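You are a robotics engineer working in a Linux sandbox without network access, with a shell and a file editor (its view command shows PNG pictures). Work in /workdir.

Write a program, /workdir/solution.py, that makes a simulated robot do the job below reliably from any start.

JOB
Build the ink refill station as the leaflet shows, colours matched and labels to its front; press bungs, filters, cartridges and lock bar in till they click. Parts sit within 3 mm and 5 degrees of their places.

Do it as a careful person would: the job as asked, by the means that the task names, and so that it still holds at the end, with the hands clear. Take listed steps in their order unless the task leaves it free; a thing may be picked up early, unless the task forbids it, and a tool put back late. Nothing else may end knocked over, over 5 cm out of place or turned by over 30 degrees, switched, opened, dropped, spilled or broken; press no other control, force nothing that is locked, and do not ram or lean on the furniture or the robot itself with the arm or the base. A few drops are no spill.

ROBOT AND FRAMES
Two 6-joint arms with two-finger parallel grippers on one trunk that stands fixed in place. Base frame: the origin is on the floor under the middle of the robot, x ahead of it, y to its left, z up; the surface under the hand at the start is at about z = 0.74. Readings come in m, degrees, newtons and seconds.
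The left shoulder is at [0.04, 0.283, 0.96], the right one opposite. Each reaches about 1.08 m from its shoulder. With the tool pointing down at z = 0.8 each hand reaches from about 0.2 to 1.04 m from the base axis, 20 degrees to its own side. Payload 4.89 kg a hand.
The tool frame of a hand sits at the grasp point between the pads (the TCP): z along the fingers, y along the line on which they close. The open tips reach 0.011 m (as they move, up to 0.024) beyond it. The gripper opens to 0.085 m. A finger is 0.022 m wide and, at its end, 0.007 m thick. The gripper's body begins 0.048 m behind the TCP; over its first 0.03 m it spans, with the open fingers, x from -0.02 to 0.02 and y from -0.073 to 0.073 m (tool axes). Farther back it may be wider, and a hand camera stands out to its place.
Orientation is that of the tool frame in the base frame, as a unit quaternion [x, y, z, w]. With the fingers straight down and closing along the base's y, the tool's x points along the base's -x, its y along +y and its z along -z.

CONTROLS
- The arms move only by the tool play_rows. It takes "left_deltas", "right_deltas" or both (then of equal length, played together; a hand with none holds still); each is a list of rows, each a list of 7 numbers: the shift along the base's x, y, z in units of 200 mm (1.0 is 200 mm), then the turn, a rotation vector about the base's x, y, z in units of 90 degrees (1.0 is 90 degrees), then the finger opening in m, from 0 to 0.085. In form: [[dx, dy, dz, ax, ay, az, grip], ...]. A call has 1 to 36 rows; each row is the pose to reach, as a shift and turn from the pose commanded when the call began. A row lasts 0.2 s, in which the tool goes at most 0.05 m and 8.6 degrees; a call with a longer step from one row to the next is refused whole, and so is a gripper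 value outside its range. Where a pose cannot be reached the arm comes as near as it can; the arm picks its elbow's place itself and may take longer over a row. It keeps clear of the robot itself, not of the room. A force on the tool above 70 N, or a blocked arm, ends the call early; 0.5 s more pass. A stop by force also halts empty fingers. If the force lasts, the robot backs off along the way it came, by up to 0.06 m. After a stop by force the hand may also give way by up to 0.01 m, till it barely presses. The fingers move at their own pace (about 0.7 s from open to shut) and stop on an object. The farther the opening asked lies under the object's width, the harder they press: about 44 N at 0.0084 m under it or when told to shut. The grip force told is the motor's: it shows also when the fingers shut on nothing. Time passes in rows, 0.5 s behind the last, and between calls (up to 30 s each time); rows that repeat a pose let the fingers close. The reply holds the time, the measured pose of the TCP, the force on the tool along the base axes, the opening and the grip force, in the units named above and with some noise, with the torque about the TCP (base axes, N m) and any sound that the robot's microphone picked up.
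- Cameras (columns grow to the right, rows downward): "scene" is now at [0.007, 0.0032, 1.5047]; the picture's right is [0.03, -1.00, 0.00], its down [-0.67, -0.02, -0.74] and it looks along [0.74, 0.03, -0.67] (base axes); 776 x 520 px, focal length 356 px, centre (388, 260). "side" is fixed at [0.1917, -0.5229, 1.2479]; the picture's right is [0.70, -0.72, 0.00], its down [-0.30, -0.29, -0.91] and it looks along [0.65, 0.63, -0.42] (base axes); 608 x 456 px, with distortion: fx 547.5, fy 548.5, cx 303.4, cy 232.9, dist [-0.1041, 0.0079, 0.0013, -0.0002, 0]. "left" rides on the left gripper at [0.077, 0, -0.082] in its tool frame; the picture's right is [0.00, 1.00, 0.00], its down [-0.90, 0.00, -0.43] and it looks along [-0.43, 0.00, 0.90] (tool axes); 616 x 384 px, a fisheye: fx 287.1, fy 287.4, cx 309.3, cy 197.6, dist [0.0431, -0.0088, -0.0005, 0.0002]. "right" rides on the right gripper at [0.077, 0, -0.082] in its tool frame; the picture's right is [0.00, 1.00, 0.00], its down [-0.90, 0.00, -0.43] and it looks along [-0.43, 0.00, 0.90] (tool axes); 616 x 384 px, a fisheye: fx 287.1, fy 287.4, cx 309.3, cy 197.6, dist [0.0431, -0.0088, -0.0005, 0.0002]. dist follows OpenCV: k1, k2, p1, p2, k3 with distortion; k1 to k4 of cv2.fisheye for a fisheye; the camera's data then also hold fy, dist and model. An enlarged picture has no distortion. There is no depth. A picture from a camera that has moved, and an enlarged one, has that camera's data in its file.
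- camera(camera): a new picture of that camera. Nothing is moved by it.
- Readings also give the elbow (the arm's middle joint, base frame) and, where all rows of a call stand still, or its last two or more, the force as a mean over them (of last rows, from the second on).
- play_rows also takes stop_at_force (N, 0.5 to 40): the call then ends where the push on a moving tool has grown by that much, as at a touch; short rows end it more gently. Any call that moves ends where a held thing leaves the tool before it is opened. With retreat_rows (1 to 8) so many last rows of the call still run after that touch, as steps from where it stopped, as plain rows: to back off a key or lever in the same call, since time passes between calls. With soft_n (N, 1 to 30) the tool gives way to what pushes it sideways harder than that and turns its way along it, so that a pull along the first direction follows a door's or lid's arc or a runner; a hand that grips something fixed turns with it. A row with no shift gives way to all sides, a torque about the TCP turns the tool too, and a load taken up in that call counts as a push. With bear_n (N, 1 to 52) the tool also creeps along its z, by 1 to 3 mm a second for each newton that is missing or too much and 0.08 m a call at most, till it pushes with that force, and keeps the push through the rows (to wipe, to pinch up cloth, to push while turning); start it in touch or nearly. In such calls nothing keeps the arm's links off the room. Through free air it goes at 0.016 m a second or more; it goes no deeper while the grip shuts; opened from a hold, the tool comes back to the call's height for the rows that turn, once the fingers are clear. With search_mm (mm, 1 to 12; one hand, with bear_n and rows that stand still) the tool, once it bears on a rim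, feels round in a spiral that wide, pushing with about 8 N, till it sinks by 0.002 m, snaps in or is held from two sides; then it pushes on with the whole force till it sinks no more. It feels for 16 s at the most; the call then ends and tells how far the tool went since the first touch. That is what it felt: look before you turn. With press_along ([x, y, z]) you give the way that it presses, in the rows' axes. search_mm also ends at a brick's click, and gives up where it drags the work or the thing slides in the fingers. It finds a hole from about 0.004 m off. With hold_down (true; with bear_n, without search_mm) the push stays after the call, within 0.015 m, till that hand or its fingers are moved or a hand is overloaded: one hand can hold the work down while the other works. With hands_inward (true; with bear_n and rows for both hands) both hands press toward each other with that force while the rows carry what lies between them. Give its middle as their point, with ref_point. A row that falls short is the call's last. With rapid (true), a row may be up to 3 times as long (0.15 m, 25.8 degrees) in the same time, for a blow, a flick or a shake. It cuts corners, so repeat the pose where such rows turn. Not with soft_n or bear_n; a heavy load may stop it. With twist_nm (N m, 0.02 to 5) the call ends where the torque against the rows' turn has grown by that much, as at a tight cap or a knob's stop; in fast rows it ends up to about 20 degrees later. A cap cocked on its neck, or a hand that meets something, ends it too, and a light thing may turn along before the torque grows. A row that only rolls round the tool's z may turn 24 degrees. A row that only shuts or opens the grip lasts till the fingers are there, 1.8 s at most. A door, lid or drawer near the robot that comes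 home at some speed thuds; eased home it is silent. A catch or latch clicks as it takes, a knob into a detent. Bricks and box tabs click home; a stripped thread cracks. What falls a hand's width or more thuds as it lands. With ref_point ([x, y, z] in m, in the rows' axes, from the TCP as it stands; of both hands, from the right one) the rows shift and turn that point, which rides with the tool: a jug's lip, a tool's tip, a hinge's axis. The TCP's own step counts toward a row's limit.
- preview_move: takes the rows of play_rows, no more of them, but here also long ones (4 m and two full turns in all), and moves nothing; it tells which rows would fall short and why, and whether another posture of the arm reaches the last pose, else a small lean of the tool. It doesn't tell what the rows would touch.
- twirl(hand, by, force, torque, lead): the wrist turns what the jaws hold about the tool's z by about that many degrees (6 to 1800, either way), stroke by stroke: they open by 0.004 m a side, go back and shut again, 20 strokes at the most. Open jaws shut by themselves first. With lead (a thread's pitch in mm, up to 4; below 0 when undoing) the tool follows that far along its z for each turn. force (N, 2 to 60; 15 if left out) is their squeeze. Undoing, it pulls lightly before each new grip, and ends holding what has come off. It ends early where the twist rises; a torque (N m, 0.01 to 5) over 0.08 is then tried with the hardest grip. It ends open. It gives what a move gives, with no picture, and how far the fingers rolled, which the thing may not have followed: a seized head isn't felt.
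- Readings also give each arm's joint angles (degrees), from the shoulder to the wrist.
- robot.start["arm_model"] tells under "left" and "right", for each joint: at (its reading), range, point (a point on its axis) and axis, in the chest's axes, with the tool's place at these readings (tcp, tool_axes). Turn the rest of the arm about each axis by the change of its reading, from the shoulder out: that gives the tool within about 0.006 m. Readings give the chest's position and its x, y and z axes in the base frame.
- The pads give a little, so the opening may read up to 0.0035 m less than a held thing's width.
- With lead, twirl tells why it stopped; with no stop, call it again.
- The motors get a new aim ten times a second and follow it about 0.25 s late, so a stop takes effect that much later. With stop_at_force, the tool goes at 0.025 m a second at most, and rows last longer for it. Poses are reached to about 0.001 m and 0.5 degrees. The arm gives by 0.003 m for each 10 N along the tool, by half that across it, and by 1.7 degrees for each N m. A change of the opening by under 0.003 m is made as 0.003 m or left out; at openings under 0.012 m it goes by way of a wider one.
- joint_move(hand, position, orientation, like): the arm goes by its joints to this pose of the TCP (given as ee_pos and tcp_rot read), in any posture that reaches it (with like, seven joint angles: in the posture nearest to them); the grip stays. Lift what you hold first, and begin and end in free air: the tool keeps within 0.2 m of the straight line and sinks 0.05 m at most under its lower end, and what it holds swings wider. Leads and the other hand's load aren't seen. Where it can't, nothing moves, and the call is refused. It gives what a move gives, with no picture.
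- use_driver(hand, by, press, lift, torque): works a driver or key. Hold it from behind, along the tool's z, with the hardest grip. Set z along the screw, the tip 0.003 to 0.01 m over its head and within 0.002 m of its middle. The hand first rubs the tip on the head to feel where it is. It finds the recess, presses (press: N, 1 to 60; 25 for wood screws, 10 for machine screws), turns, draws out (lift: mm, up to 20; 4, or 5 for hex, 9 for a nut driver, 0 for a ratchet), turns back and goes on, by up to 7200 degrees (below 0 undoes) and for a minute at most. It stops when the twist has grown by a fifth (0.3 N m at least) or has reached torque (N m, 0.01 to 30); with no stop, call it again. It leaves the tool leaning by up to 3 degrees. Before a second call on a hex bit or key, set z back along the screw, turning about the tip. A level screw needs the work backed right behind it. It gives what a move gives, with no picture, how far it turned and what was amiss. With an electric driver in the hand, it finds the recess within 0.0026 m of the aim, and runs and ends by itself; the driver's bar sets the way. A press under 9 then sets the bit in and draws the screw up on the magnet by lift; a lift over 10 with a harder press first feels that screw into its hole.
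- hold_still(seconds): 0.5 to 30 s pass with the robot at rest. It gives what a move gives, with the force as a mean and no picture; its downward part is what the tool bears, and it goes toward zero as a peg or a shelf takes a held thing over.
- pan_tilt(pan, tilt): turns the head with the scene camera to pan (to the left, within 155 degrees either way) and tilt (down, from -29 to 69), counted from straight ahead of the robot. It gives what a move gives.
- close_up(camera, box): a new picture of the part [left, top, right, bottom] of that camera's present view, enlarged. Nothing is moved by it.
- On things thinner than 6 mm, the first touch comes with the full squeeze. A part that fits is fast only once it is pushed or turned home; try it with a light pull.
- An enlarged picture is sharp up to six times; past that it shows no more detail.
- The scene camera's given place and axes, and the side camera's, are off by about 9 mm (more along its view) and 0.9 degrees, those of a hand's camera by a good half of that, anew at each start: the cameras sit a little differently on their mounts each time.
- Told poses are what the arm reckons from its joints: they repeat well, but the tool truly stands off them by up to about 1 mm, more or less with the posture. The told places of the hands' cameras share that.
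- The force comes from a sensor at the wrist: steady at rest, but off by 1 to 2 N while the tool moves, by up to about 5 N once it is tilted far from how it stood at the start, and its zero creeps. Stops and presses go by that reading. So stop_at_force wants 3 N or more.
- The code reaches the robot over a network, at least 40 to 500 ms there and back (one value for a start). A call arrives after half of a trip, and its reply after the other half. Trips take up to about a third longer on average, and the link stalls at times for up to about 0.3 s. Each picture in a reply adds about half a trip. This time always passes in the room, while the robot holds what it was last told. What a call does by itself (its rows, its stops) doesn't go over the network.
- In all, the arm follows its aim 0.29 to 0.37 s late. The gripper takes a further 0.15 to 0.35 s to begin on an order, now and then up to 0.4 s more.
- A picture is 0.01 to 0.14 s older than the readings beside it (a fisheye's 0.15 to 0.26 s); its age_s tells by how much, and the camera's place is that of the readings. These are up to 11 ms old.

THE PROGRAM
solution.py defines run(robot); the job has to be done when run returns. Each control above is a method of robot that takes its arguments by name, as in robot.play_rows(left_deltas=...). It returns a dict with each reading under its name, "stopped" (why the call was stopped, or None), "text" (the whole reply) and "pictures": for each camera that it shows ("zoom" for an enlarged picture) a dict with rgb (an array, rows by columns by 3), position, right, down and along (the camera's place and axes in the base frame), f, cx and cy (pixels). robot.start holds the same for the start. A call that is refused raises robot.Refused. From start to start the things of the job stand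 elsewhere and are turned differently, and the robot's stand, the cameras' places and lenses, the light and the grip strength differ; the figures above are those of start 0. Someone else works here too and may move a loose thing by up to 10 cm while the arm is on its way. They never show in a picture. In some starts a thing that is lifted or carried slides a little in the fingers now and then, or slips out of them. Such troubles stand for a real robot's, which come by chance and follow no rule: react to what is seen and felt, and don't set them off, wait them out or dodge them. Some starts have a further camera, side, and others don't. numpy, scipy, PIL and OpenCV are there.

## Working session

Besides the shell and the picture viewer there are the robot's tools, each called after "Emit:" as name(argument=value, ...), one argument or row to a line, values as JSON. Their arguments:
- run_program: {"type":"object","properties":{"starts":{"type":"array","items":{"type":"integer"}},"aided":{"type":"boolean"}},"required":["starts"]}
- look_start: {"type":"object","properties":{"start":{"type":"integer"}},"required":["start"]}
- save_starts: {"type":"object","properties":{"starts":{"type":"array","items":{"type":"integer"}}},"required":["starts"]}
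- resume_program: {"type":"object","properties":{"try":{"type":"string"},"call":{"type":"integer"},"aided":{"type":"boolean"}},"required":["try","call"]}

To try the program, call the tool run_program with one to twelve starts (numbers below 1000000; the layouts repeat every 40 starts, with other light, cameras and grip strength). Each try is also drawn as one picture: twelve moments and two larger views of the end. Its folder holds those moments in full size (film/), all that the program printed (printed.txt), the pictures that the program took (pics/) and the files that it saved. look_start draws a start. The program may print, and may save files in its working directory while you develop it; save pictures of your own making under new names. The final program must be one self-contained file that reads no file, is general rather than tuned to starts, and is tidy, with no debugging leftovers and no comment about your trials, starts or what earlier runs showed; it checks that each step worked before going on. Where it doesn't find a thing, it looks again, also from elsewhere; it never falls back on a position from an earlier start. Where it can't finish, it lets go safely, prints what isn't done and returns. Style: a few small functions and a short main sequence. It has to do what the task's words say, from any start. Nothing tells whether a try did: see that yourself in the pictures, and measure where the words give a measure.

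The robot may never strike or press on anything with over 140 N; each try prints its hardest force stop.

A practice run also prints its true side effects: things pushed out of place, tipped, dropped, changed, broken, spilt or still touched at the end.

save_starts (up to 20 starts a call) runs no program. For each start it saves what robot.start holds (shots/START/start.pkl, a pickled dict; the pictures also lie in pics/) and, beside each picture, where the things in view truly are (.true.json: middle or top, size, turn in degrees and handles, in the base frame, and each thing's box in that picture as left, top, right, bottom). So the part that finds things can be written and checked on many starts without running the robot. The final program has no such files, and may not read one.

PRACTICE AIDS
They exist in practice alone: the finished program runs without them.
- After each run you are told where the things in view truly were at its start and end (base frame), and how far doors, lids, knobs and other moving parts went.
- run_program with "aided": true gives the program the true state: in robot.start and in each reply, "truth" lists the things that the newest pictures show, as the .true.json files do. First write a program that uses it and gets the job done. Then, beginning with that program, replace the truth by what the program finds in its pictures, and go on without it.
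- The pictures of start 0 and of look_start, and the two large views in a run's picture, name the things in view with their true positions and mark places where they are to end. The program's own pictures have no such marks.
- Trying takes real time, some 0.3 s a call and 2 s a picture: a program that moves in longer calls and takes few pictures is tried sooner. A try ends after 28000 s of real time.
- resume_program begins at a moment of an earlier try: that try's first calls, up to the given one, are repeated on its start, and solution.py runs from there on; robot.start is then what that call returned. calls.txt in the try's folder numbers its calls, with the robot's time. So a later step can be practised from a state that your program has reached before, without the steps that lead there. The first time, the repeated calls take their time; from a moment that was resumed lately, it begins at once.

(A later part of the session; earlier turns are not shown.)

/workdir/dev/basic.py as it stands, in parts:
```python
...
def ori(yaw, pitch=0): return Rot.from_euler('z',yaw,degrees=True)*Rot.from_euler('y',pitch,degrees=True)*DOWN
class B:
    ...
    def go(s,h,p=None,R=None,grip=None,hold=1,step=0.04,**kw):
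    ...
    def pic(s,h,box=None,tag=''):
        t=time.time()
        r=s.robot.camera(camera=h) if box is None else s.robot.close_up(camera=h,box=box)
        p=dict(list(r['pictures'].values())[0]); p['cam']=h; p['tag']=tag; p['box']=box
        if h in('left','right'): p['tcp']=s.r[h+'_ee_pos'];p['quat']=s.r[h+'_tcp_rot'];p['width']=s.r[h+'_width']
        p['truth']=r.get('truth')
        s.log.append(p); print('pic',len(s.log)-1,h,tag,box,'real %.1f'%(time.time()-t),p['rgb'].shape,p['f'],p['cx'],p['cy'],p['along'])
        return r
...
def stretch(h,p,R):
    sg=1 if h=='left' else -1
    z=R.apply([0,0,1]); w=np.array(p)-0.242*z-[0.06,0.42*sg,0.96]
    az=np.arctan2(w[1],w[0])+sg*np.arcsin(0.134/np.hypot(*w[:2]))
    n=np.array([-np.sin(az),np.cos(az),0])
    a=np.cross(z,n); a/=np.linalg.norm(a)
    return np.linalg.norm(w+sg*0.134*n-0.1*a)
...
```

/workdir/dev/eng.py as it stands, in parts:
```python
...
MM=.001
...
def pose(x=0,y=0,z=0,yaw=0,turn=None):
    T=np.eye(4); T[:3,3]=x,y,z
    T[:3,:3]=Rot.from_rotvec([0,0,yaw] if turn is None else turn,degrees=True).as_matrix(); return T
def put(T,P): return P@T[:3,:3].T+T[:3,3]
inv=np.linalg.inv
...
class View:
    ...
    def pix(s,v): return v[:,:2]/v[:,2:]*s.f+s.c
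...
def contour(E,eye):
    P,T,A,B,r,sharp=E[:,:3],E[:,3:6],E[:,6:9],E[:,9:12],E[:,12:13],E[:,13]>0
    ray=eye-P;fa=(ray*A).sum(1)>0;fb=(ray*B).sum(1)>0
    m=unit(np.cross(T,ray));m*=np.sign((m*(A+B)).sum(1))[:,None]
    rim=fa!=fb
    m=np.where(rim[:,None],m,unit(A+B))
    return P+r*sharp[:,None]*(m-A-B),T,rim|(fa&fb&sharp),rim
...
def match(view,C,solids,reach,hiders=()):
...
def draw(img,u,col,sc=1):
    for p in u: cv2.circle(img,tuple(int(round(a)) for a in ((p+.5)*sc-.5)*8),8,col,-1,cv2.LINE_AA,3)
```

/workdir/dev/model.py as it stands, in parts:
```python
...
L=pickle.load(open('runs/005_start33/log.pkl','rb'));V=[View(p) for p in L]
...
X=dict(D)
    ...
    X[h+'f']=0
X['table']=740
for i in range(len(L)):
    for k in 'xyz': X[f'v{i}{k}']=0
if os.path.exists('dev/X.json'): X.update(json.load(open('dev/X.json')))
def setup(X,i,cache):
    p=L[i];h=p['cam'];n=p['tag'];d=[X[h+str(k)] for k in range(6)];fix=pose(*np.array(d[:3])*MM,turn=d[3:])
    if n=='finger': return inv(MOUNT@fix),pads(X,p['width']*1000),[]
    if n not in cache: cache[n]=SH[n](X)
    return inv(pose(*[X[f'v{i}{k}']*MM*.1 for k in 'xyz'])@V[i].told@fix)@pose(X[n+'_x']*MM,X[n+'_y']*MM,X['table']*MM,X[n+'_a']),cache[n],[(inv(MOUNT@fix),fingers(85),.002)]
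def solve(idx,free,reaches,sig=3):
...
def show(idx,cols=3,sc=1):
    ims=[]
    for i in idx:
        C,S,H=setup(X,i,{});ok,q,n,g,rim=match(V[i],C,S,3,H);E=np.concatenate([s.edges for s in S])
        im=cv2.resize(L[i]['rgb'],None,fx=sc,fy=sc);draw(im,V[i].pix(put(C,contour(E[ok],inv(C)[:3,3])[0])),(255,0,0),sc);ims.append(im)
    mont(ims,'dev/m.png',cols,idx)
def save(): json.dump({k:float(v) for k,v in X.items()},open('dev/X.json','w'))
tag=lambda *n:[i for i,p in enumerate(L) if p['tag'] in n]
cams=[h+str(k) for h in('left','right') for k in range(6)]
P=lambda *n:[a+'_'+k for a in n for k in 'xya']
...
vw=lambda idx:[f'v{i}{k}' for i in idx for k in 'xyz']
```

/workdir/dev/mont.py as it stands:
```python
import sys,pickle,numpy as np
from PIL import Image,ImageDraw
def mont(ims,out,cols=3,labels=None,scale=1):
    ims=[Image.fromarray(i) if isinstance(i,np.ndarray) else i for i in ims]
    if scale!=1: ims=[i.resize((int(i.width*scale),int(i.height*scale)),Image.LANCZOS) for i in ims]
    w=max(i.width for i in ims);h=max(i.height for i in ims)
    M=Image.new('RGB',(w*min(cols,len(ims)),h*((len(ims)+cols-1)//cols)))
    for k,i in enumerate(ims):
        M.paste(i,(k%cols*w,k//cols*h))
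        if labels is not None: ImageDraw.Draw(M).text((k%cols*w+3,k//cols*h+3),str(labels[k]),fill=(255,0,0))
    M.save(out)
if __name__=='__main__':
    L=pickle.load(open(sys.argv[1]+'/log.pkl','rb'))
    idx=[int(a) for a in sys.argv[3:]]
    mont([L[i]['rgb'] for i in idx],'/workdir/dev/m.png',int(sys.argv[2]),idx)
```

```bash
cd /workdir; python3 - <<'E'
s=open('dev/model.py').read()
s=s.replace("X['table']=740\n","X['table']=740\nfor h in('left','right'):\n    for k in 'xyzabc': X[h+'o'+k]=0\n")
s=s.replace("@V[i].told@fix)@","@pose(.85,0,.77)@pose(*[X[h+'o'+k]*MM for k in 'xyz'],turn=[X[h+'o'+k]*.1 for k in 'abc'])@pose(-.85,0,-.77)@V[i].told@fix)@")
open('dev/model.py','w').write(s)
E
time python3 - <<'E'
import sys; sys.path.insert(0,'dev')
from model import *
O=('tank','hood','cart','tray','bar')
rb=[i for i in tag('base') if L[i]['cam']=='right']
ro=['righto'+k for k in 'xyz']
X.update(leftf=0,rightf=0)
solve(rb,cams[6:]+ro,[15,10,10,6,4,3],10)
solve(tag('base'),cams+ro+P('base')+['table','pz']+rng('pitch','kz'),[8,6,4,3],10)
solve(tag(*O),P(*O)+rng('tL','hr'),[20,15,10,6,4],10)
fixed=['pl','pw','bp']
A=tag('base',*O)
solve(A,cams+ro+['table']+P('base',*O)+[k for k in rng('pz','hr') if k not in fixed],[12,8,6,4,3],10)
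save()
X1=dict(X)
solve(A,vw(A),[15,10,6,4],30)
for i in A: print(i,L[i]['tag'],np.array([X[k]*.1 for k in vw([i])]),end=';')
X.update(X1)
for idx in([17,18,19,20],[39,40,41,42]):
    X.update(z0=22.5);solve(idx,rng('px','py'),[20,15,10,6,4,3],10)
E
```

```text
med 0.2 {'right0': -0.76, 'right1': -1.55, 'right2': -5.5, 'right3': 0.06, 'right4': -0.47, 'right5': 0.74, 'rightox': -1.16, 'rightoy': -0.7, 'rightoz': -1.17}
med 0.19 {'left0': -4.09, 'left1': -4.52, 'left2': -3.58, 'left3': -0.79, 'left4': -0.23, 'left5': -0.29, 'right0': -0.83, 'right1': -1.75, 'right2': -5.7, 'right3': 0.01, 'right4': -0.45, 'right5': 0.73, 'rightox': -1.21, 'rightoy': -0.79, 'rightoz': -1.03, 'base_x': 851.77, 'base_y': 49.68, 'base_a': -16.59, 'table': 740.91, 'pz': 13.68, 'pitch': 34.2, 'tx': -75.69, 'tl': 9.33, 'tw': 16.31, 'lx': -5.13, 'll': 25.42, 'lw': 29.58, 'il': 21.39, 'iw': 25.87, 'cx': -44.72, 'cl': 52.53, 'cw': 22.96, 'cz': 27.15, 'ox': -44.0, 'oy': 80.48, 'os': 15.99, 'oz': 56.09, 'pr': 2.24, 'pinz': 65.34, 'wx': 40.33, 'wl': 68.03, 'wy': 75.15, 'ww': 10.5, 'wz': 67.73, 'gx': 40.41, 'gl': 58.29, 'gy': 72.42, 'gw': 4.99, 'gz': 77.63, 'kx': 41.08, 'kl': 56.34, 'kz': 37.53}
med 0.37 {'tank_x': 764.11, 'tank_y': 222.72, 'tank_a': -35.61, 'hood_x': 1023.3, 'hood_y': 296.14, 'hood_a': -6.88, 'cart_x': 813.53, 'cart_y': -94.17, 'cart_a': -3.52, 'tray_x': 918.47, 'tray_y': -194.49, 'tray_a': -3.84, 'bar_x': 993.28, 'bar_y': -134.03, 'bar_a': -4.06, 'tL': 52.0, 'tW': 26.39, 'tcap': 51.83, 'ttop': 70.32, 'n1': -12.15, 'n2': 14.19, 'r1': 7.91, 'r2': 6.3, 'nz': 78.87, 'hl': 66.1, 'hw': 157.12, 'hz': 48.77, 'hhl': 13.48, 'hhw': 50.02, 'hhz': 63.67, 'hhx': 0.46, 'cL': 43.87, 'cW': 16.15, 'ccap': 38.63, 'cZ': 41.3, 'yl': 70.71, 'yw': 150.82, 'yz': 16.56, 'bx': -18.17, 'br': 7.97, 'bz': 27.65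, 'fx': 17.98, 'fr': 9.07, 'fz': 26.27, 'fr2': 2.45, 'fz2': 32.13, 'bp': 36.11, 'bl': 17.87, 'bw': 178.18, 'bt': 7.57, 'bhl': 12.25, 'bhw': 49.86, 'bhz': 20.49, 'hy': 80.28, 'hr': 3.49}
med 0.22 {'left0': -3.98, 'left1': -4.25, 'left2': -3.16, 'left3': -0.71, 'left4': -0.25, 'left5': -0.32, 'right0': -0.74, 'right1': -0.94, 'right2': -5.76, 'right3': 0.15, 'right4': -0.46, 'right5': 0.69, 'rightox': -0.98, 'rightoy': -0.79, 'rightoz': -1.52, 'table': 740.88, 'base_x': 851.94, 'base_y': 49.65, 'base_a': -16.56, 'tank_x': 764.06, 'tank_y': 222.77, 'tank_a': -35.66, 'hood_x': 1023.34, 'hood_y': 296.17, 'hood_a': -6.88, 'cart_x': 813.73, 'cart_y': -94.17, 'cart_a': -3.48, 'tray_x': 918.78, 'tray_y': -194.5, 'tray_a': -3.78, 'bar_x': 993.48, 'bar_y': -134.03, 'bar_a': -4.02, 'pz': 13.7, 'pitch': 34.15, 'tx': -75.74, 'tl': 9.33, 'tw': 16.3, 'lx': -4.47, 'll': 23.71, 'lw': 29.55, 'il': 19.77, 'iw': 25.84, 'cx': -44.83, 'cl': 52.42, 'cw': 22.92, 'cz': 27.24, 'ox': -44.06, 'oy': 80.36, 'os': 15.97, 'oz': 56.07, 'pr': 2.23, 'pinz': 65.35, 'wx': 40.15, 'wl': 67.93, 'wy': 75.03, 'ww': 10.5, 'wz': 67.64, 'gx': 40.17, 'gl': 58.21, 'gy': 72.27, 'gw': 5.03, 'gz': 77.57, 'kx': 41.04, 'kl': 56.28, 'kz': 37.31, 'tL': 51.9, 'tW': 26.27, 'tcap': 51.83, 'ttop': 70.35, 'n1': -12.06, 'n2': 14.21, 'r1': 7.87, 'r2': 6.35, 'nz': 78.85, 'hl': 66.02, 'hw': 156.84, 'hz': 48.72, 'hhl': 13.42, 'hhw': 49.93, 'hhz': 63.64, 'hhx': 0.49, 'cL': 43.65, 'cW': 16.2, 'ccap': 39.03, 'cZ': 41.48, 'yl': 70.89, 'yw': 151.03, 'yz': 16.37, 'bx': -18.11, 'br': 7.97, 'bz': 27.62, 'fx': 18.03, 'fr': 9.05, 'fz': 26.22, 'fr2': 2.43, 'fz2': 31.96, 'bl': 18.01, 'bw': 178.22, 'bt': 7.34, 'bhl': 12.28, 'bhw': 49.83, 'bhz': 20.27, 'hy': 80.26, 'hr': 3.5}
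med 0.15 {}
0 base [-0.09  0.04  0.02];1 base [ 0.01  0.04 -0.07];2 base [ 0.01 -0.05  0.01];3 base [0.19 0.06 0.13];4 base [-0.1   0.02 -0.2 ];5 base [ 0.03 -0.06  0.06];6 base [ 0.04 -0.05 -0.04];7 tank [0.2  0.55 1.85];8 tank [ 0.07 -0.06 -0.3 ];9 tank [0.31 0.06 0.31];10 tank [-0.17  0.01  0.07];11 tank [ 0.13  0.09 -0.28];12 tank [0.17 0.5  0.15];13 hood [ 0.01  0.01 -0.14];14 hood [ 0.19 -0.12  0.51];15 hood [-0.06  0.04  0.03];16 hood [-0.16 -0.06  0.17];21 base [-0.29  0.13  0.07];22 base [-0.05 -0.03  0.11];23 base [-0.04 -0.01  0.07];24 base [ 0.08  0.04 -0.08];25 base [ 0.1  -0.02 -0.14];26 tray [-0.08  0.07 -0.01];27 tray [ 0.01 -0.04  0.06];28 tray [-0.01 -0.07 -0.07];29 tray [-0.05  0.24  0.29];30 bar [-0.2   0.16 -0.02];31 bar [ 0.05 -0.02 -0.06];32 bar [-0.03 -0.07  0.15];33 bar [ 0.15  0.04 -0.09];34 cart [ 0.29  0.39 -0.66];35 cart [ 0.15  0.04 -0.62];36 cart [-0.35 -0.09  1.9 ];37 cart [-0.9   0.15  0.72];38 cart [ 0.04 -0.9  -1.43];med 0.22 {'px': 11.07, 'pt': 5.09, 'ps': 1.54, 'plen': 37.3, 'z85': 8.93, 'z50': 19.37, 'z20': 22.72, 'z0': 22.43, 'py': 0.12}
med 0.22 {'px': 10.97, 'pt': 5.03, 'ps': 1.57, 'plen': 37.34, 'z85': 8.61, 'z50': 18.77, 'z20': 21.98, 'z0': 21.75, 'py': -0.01}
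real	1m54.927s
user	1m57.209s
sys	0m0.832s
```

```bash
cd /workdir; python3 - <<'E'
import sys; sys.path.insert(0,'dev')
from model import *
def ortho(i,z,x0,x1,y0,y1,s=8):
    C,_,_=setup(X,i,{})
    xs=np.arange(x0,x1,1/s);ys=np.arange(y0,y1,1/s)
    G=np.stack([*np.meshgrid(xs,ys),np.full((len(ys),len(xs)),z)],-1).reshape(-1,3)*MM
    u=V[i].pix(put(C,G)).reshape(len(ys),len(xs),2).astype(np.float32)
    im=np.clip(cv2.remap(L[i]['rgb'],u[...,0],u[...,1],cv2.INTER_CUBIC)*2.,0,255).astype(np.uint8)
    for x in range(x0,x1):
        cv2.line(im,((x-x0)*s,0),((x-x0)*s,6 if x%5 else 14),(255,0,0))
        if x%5==0: cv2.line(im,((x-x0)*s,im.shape[0]//2-6),((x-x0)*s,im.shape[0]//2+6),(255,0,0))
        if x%10==0: cv2.putText(im,str(x),((x-x0)*s-12,28),0,.45,(255,255,0))
    return im
ims=[]
for i in (4,6,25):
    ims+=[ortho(i,27.3,-85,0,0,34),ortho(i,37.4,0,85,0,34)]
X.update(tW=28,tL=52)
for i in(9,12):
    C,S,H=setup(X,i,{});ok,q,n,g,rim=match(V[i],C,S,3,H);E=np.concatenate([s.edges for s in S])
    im=L[i]['rgb'].copy();draw(im,V[i].pix(put(C,contour(E[ok],inv(C)[:3,3])[0])),(255,0,0));ims.append(im)
from PIL import Image
M=Image.new('RGB',(1360,272*3+616))
for k,im in enumerate(ims): M.paste(Image.fromarray(im),(k%2*680,k//2*272))
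M.save('dev/m.png')
E
```

```text
(no output)
```

View /workdir/dev/m.png

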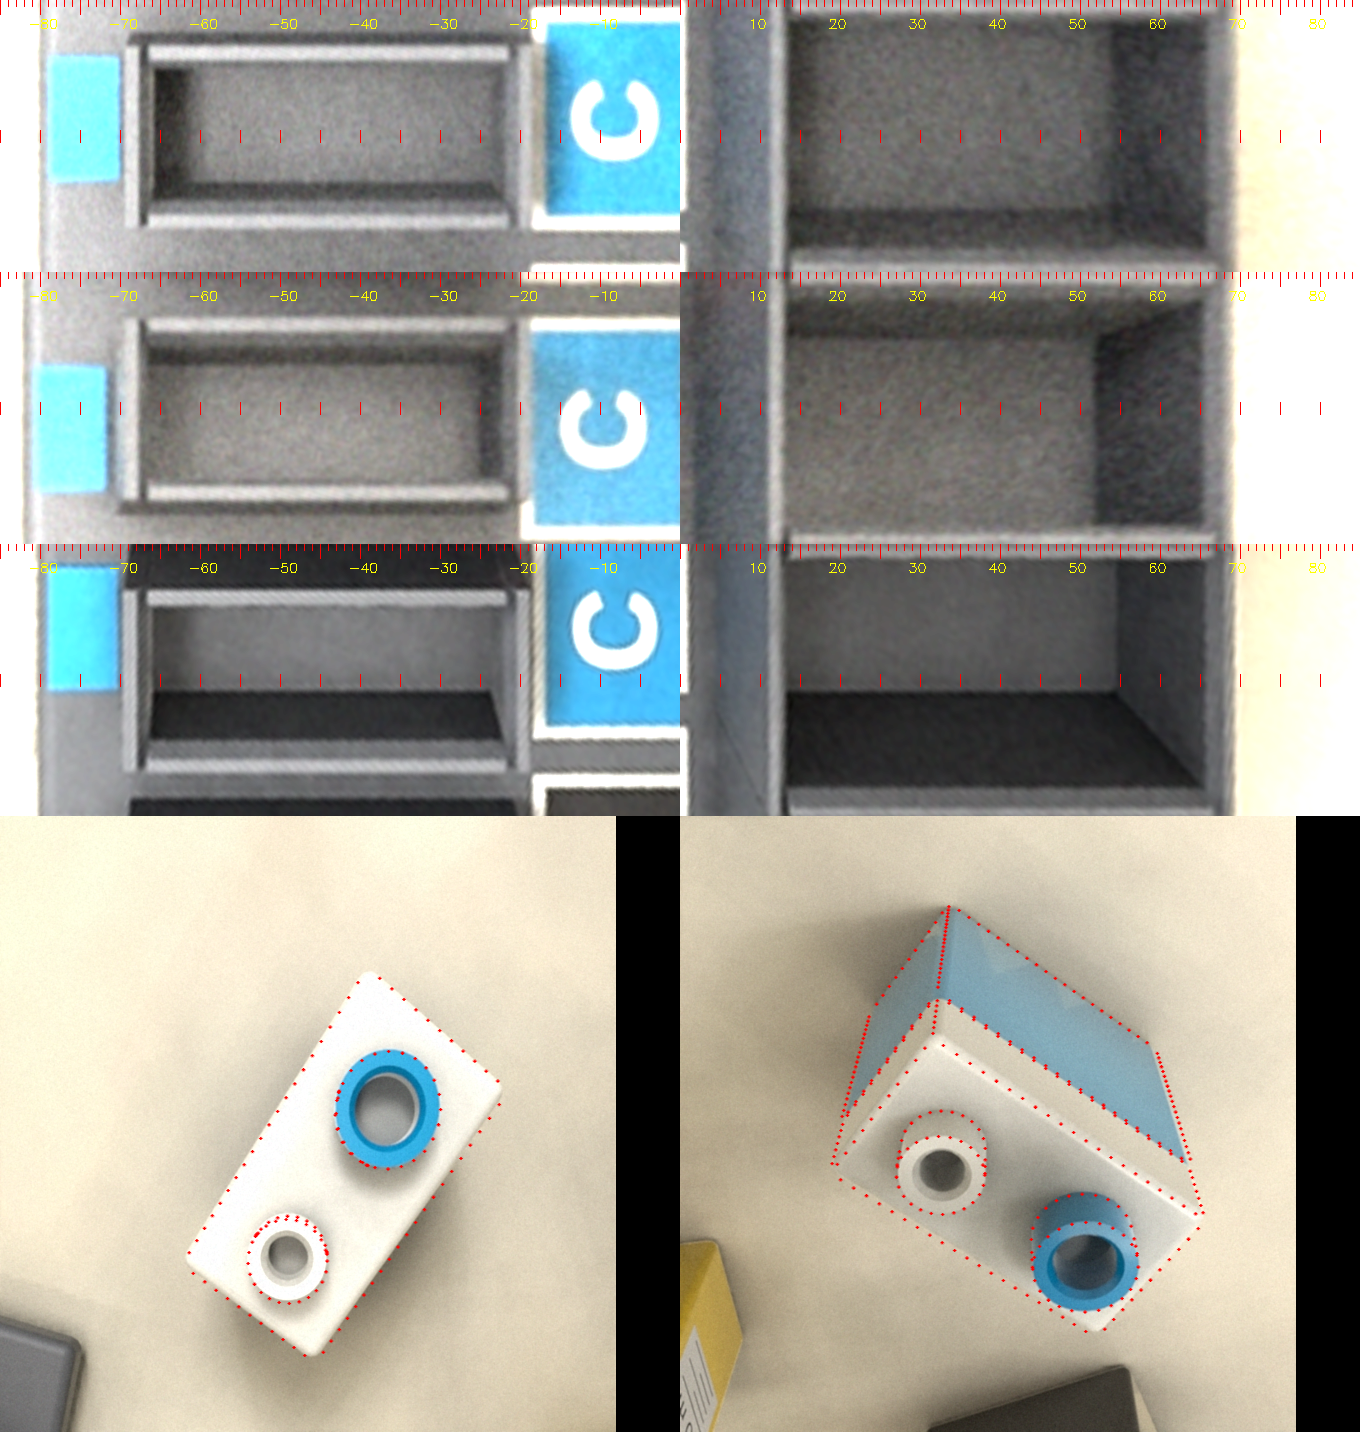

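```bash
cd /workdir; cat dev/basic.py > solution.py; cat >> solution.py <<'E'
def run(robot):
    b=B(robot);h='left'
    Rb=Rot.from_euler('z',-16.6,degrees=True);c=np.array([.852,.0497,.7405])
    R=ori(-16.6,-15);z=R.apply([0,0,1])
    tip=c+Rb.apply([.036,0,.021]);p=tip-.022*z
    print(stretch(h,p,R),stretch(h,p+[0,0,.09],R))
    b.go(h,p+[0,0,.09],R,grip=.025)
    b.go(h,p+[0,0,.02],R);b.go(h,p,R,step=.005,stop_at_force=8);b.pic(h)
    b.go(h,grip=0,hold=3)
    r=b.go(h,p+[0,0,.09],R,step=.015,hold=3);print(r['text']);b.pic('side');b.pic(h)
    R2=ori(0,-15);p2=np.array([.6+.036,.05,.7615])-.022*R2.apply([0,0,1])
    b.go(h,p2+[0,0,.09],R2,step=.03);b.pic('side');b.pic(h)
    b.go(h,p2+[0,0,.015],R2,step=.02)
    r=b.go(h,p2-[0,0,.005],R2,step=.003,stop_at_force=5);print(r['text'])
    r=b.go(h,grip=.025,hold=2)
    b.go(h,p2+[0,0,.12],R2);b.pic('scene')
    b.save()
E
python3 - <<'E'
import pickle,numpy as np,cv2,sys
sys.path.insert(0,'/workdir/dev')
from mont import mont
ims=[]
for s in range(40):
    p=pickle.load(open(f'/workdir/shots/{s}/start.pkl','rb'))['pictures']['scene']
    xs=np.arange(1.15,.35,-.004);ys=np.arange(.55,-.45,-.004)
    Y,Xx=np.meshgrid(ys,xs);G=np.stack([Xx,Y,0*Y+.74],-1)
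    v=(G-p['position'])@np.array([p['right'],p['down'],p['along']]).T
    u=(v[...,:2]/v[...,2:]*p['f']+[p['cx'],p['cy']]).astype(np.float32)
    im=cv2.remap(p['rgb'],u[...,0],u[...,1],1);ims.append(im)
    g=im.mean(2)[:,120:130].mean(1);k=np.argmin(np.diff(g)[140:])+140
    print(s,round(xs[k],3),end='; ')
E
```

```text
0 0.454; 1 0.47; 2 0.518; 3 0.466; 4 0.474; 5 0.466; 6 0.498; 7 0.494; 8 0.482; 9 0.47; 10 0.494; 11 0.49; 12 0.506; 13 0.482; 14 0.482; 15 0.494; 16 0.49; 17 0.49; 18 0.486; 19 0.462; 20 0.486; 21 0.502; 22 0.482; 23 0.482; 24 0.498; 25 0.486; 26 0.47; 27 0.474; 28 0.482; 29 0.486; 30 0.482; 31 0.466; 32 0.486; 33 0.486; 34 0.498; 35 0.494; 36 0.486; 37 0.498; 38 0.482; 39 0.49; 
```

Emit:
run_program(
  starts=[33],
)

```text
start 33: the program ran to its end; ended at 27 s after 16 calls; force stops 0; side effects: none; picture: runs/006_start33/film.png
truly, at the start (base frame, m): refill station base middle [0.853, 0.05, 0.779], turned -107.0 degrees; black ink tank middle [0.756, 0.328, 0.779], turned -68.0 degrees; cyan ink tank middle [0.765, 0.223, 0.779], turned -126.0 degrees; magenta ink tank middle [0.834, 0.419, 0.779], turned -86.0 degrees; yellow ink tank middle [0.854, 0.29, 0.779], turned -82.0 degrees; clear dust hood middle [1.024, 0.297, 0.772], turned -97.0 degrees; black rubber bung middle [0.903, -0.175, 0.758], turned -94.0 degrees; white air filter middle [0.941, -0.141, 0.76], turned -94.0 degrees; black refill cartridge middle [0.84, -0.257, 0.761], turned -77.0 degrees; cyan rubber bung middle [0.898, -0.247, 0.758], turned -94.0 degrees; white air filter middle [0.939, -0.177, 0.76], turned -94.0 degrees; cyan refill cartridge middle [0.75, -0.103, 0.761], turned -91.0 degrees; magenta rubber bung middle [0.905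, -0.139, 0.758], turned -94.0 degrees; white air filter middle [0.937, -0.213, 0.76], turned -94.0 degrees; magenta refill cartridge middle [0.814, -0.093, 0.761], turned -94.0 degrees; yellow rubber bung middle [0.901, -0.211, 0.758], turned -94.0 degrees
truly, at the end (base frame, m): refill station base middle [0.607, 0.049, 0.779], turned -90.0 degrees; black ink tank middle [0.756, 0.328, 0.779], turned -68.0 degrees; cyan ink tank middle [0.765, 0.223, 0.779], turned -126.0 degrees; magenta ink tank middle [0.834, 0.419, 0.779], turned -86.0 degrees; yellow ink tank middle [0.854, 0.29, 0.779], turned -82.0 degrees; clear dust hood middle [1.024, 0.297, 0.772], turned -97.0 degrees; black rubber bung middle [0.903, -0.175, 0.758], turned -94.0 degrees; white air filter middle [0.941, -0.141, 0.76], turned -94.0 degrees; black refill cartridge middle [0.84, -0.257, 0.761], turned -77.0 degrees; cyan rubber bung middle [0.898, -0.247, 0.758], turned -94.0 degrees; white air filter middle [0.939, -0.177, 0.76], turned -94.0 degrees; cyan refill cartridge middle [0.75, -0.103, 0.761], turned -91.0 degrees; magenta rubber bung middle [0.905, -0.139, 0.758], turned -94.0 degrees; white air filter middle [0.937, -0.213, 0.76], turned -94.0 degrees; magenta refill cartridge middle [0.814, -0.093, 0.761], turned -94.0 degrees; yellow rubber bung middle [0.901, -0.211, 0.758], turned -94.0 degrees
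0, 0.96]
chest axes: [[1.0, 0.0, -0.0005], [0.0, 1.0, 0.0], [0.0005, 0.0, 1.0]]
head pan, tilt: [6.2, 42.5]
pic 1 side  None real 1.7 (456, 608, 3) 512.4 303.4 232.9 [ 0.181   0.8453 -0.5027]
pic 2 left  None real 1.6 (384, 616, 3) 287.1 309.3 197.6 [ 0.6217 -0.1857 -0.7609]
go left t 18.2 real 3.5 pos [0.6308 0.0508 0.8728] err [0.5 0.8 0. ] [ 0.26 -0.06 -0.2 ] None F [1.1, -0.7, -16.8] w 0.0051 41.6 [] [23.8, 29.8, 0.0, 99.0, 142.6, 96.2, 22.9]
pic 3 side  None real 1.6 (456, 608, 3) 512.4 303.4 232.9 [ 0.181   0.8453 -0.5027]
pic 4 left  None real 1.6 (384, 616, 3) 287.1 309.3 197.6 [ 0.6499  0.0029 -0.76  ]
go left t 21.3 real 1.8 pos [0.6325 0.0499 0.8015] err [ 2.2 -0.1  3.7] [-0.4  -0.17  0.41] None F [5.3, 1.1, -9.6] w 0.0051 41.3 [] [23.7, 36.7, 0.0, 101.0, 151.8, 95.8, 23.4]
go left t 22.5 real 1.1 pos [0.6312 0.0495 0.8017] err [ 0.9 -0.5 23.9] [-0.14 -0.4   0.21] stopped in row 2 (left hand): the force on the tool changed by as much as was asked; the commanded pose now lies on the row's line, as far along as the tool got F [2.3, -0.2, -15.7] w 0.0051 41.4 [] [23.8, 36.5, 0.0, 101.3, 152.1, 96.0, 23.4]
t: 22.5
left_ee_pos: [0.6312, 0.0495, 0.8017]
left_tcp_rot: [-0.002, 0.991, -0.001, 0.134]
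left_force: [2.3, -0.2, -15.7]
left_ft_torque: [0.03, -0.08, -0.04]
left_width: 0.0051
left_grasp_force: 41.4
left_joint angles: [23.8, 36.5, 0.0, 101.3, 152.1, 96.0, 23.4]
left_elbow: [0.2892, 0.3111, 1.3011]
right_ee_pos: [0.6067, -0.2612, 1.0248]
right_tcp_rot: [0.001, 1.0, 0.0, 0.0]
right_force: [0.3, -0.2, -0.3]
right_ft_torque: [0.01, 0.05, 0.01]
right_width: 0.0851
right_grasp_force: 0.1
right_joint angles: [2.6, 10.4, 0.0, 96.0, 106.5, 90.0, 2.7]
right_elbow: [0.1361, -0.41, 1.378]
left joints allow a turn about the tool's z of: [190.0, -150.0]
chest position: [0.0006, -0.0, 0.96]
chest axes: [[1.0, 0.0, -0.0005], [0.0, 1.0, 0.0], [0.0005, 0.0, 1.0]]
head pan, tilt: [6.2, 42.5]
stopped in row 2 (left hand): the force on the tool changed by as much as was asked; the commanded pose now lies on the row's line, as far along as the tool got
go left t 24.5 real 1.2 pos [0.6298 0.0497 0.8015] err [-1.4  0.2 -0.2] None None F [0.7, -0.8, 0.5] w 0.0248 0.0 [] [23.7, 36.5, 0.0, 101.3, 151.5, 95.8, 23.3]
go left t 26.4 real 1.5 pos [0.6302 0.0497 0.9028] err [-0.1 -0.3  0. ] [ 0.14  0.05 -0.21] None F [0.8, -0.5, -0.2] w 0.0248 0.1 [] [23.8, 27.4, 0.0, 97.5, 138.7, 96.1, 22.8]
pic 5 scene  None real 1.1 (520, 776, 3) 334.2 388.0 260.0 [ 0.7324  0.0797 -0.6762]
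```

```bash
cd /workdir; D=$(ls -d runs/* | tail -1); echo $D; grep -v '^right\|^chest\|^head\|^pic' $D/printed.txt | cut -c1-200 | head -24; python3 dev/mont.py $D 3 0 1 2 3 4 5
```

```text
runs/006_start33
0.7356466864899934 0.7448410510207906
go left t 2.9 real 1.5 pos [0.8811 0.0411 0.8722] err [ 0.1  0.1 -0.6] [0.12 0.25 0.15] None F [0.0, -1.0, 0.7] w 0.0248 0.1 [] [16.2, 57.6, 0.0, 48.2, 120.5, 90.0, -0.3]
go left t 4.5 real 0.9 pos [0.8811 0.0412 0.8035] err [0.1 0.2 0.7] [-0.32 -0.39  0.1 ] None F [0.3, -0.3, 1.0] w 0.0248 0.1 [] [16.2, 61.3, 0.0, 51.9, 128.7, 89.7, -0.3]
go left t 6.6 real 1.1 pos [0.8813 0.0409 0.7829] err [ 0.3 -0.1  0.1] [0.08 0.01 0.14] None F [0.4, -0.6, 1.3] w 0.0248 0.0 [] [16.3, 63.1, 0.0, 51.3, 129.2, 90.0, -0.2]
go left t 9.4 real 1.5 pos [0.881  0.0416 0.7829] err [-0.3  0.7  0. ] None None F [-0.5, -0.1, 0.6] w 0.0051 41.9 [] [16.2, 62.9, 0.0, 51.5, 129.3, 89.9, -0.4]
go left t 13.2 real 2.6 pos [0.8809 0.0398 0.8727] err [-0.1 -1.2 -0.1] [ 0.12 -0.   -0.2 ] None F [0.8, -0.8, -17.3] w 0.0051 41.8 [] [16.3, 57.4, 0.0, 48.6, 121.0, 90.0, -0.5]
t: 13.2
left_ee_pos: [0.8809, 0.0398, 0.8727]
left_tcp_rot: [0.145, 0.981, -0.018, 0.129]
left_force: [0.8, -0.8, -17.3]
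left_mean force: [0.33, -0.32, -17.17]
left_ft_torque: [-0.03, -0.25, -0.01]
left_width: 0.0051
left_grasp_force: 41.8
left_joint angles: [16.3, 57.4, 0.0, 48.6, 121.0, 90.0, -0.5]
left_elbow: [0.4019, 0.313, 1.1891]
left joints allow a turn about the tool's z of: [170.0, -170.0]
go left t 18.2 real 3.5 pos [0.6308 0.0508 0.8728] err [0.5 0.8 0. ] [ 0.26 -0.06 -0.2 ] None F [1.1, -0.7, -16.8] w 0.0051 41.6 [] [23.8, 29.8, 0.0, 99.0, 142.6, 96.2, 22.9]
go left t 21.3 real 1.8 pos [0.6325 0.0499 0.8015] err [ 2.2 -0.1  3.7] [-0.4  -0.17  0.41] None F [5.3, 1.1, -9.6] w 0.0051 41.3 [] [23.7, 36.7, 0.0, 101.0, 151.8, 95.8, 23.4]
go left t 22.5 real 1.1 pos [0.6312 0.0495 0.8017] err [ 0.9 -0.5 23.9] [-0.14 -0.4   0.21] stopped in row 2 (left hand): the force on the tool changed by as much as was asked; the commanded pose now 
t: 22.5
left_ee_pos: [0.6312, 0.0495, 0.8017]
left_tcp_rot: [-0.002, 0.991, -0.001, 0.134]
left_force: [2.3, -0.2, -15.7]
```

View /workdir/dev/m.png

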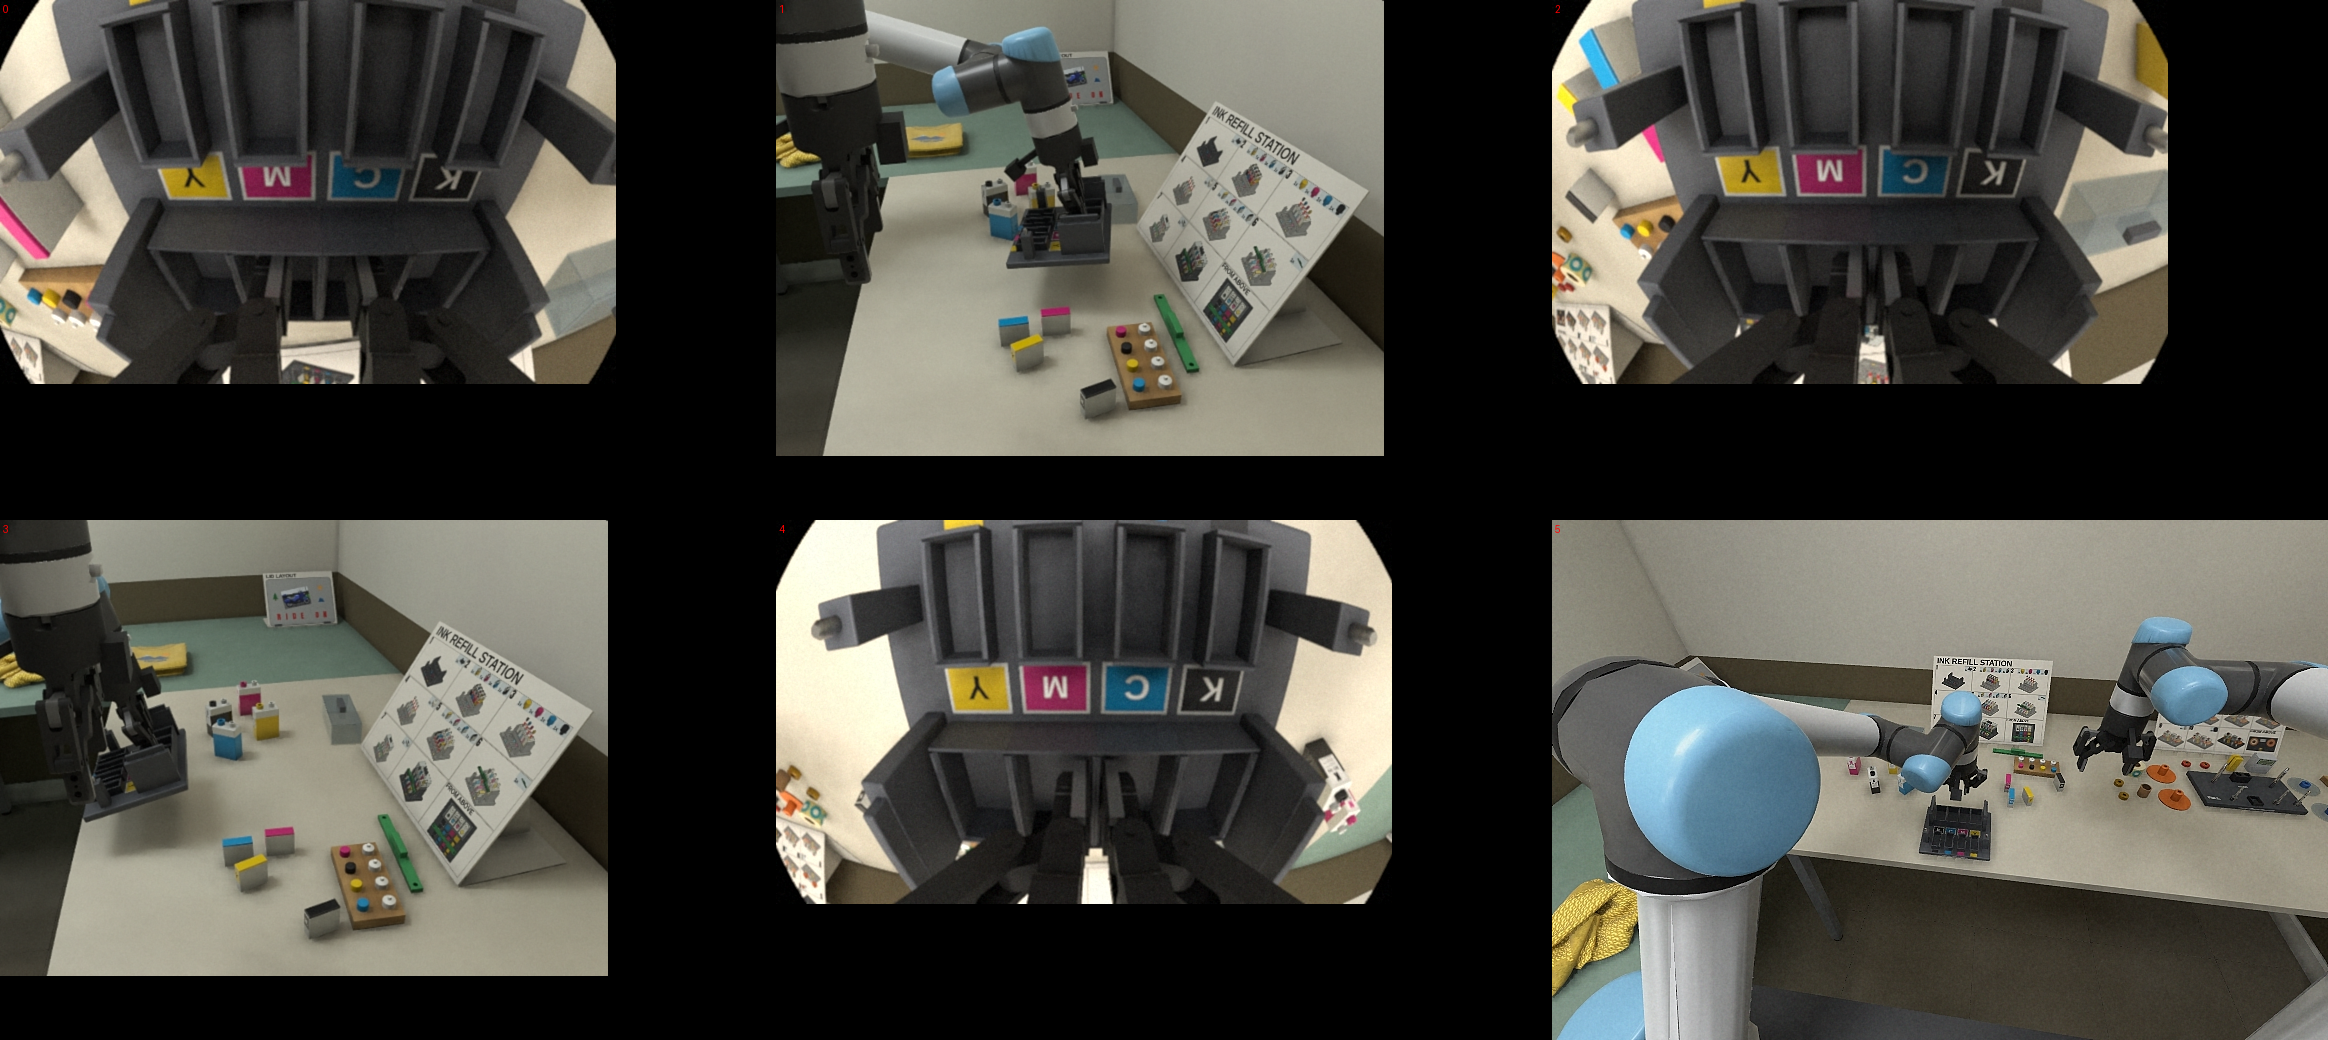

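```bash
cd /workdir; df -h . | tail -1; cat dev/basic.py > solution.py; cat >> solution.py <<'E'
print=lambda *a,**k:None
def run(robot):
    b=B(robot)
    for h,y in(('left',.27),('right',-.17)):
        b.go(h,[.66,y,1.04],ori(0,-18),grip=.085,hold=2)
    for h in('left','right'):
        b.pic(h,[160,200,460,384],'finger');b.pic(h,[100,0,520,260],'survey')
    b.save()
E
```

```text
/dev/vda        252G  1.7G   80G   3% /
```

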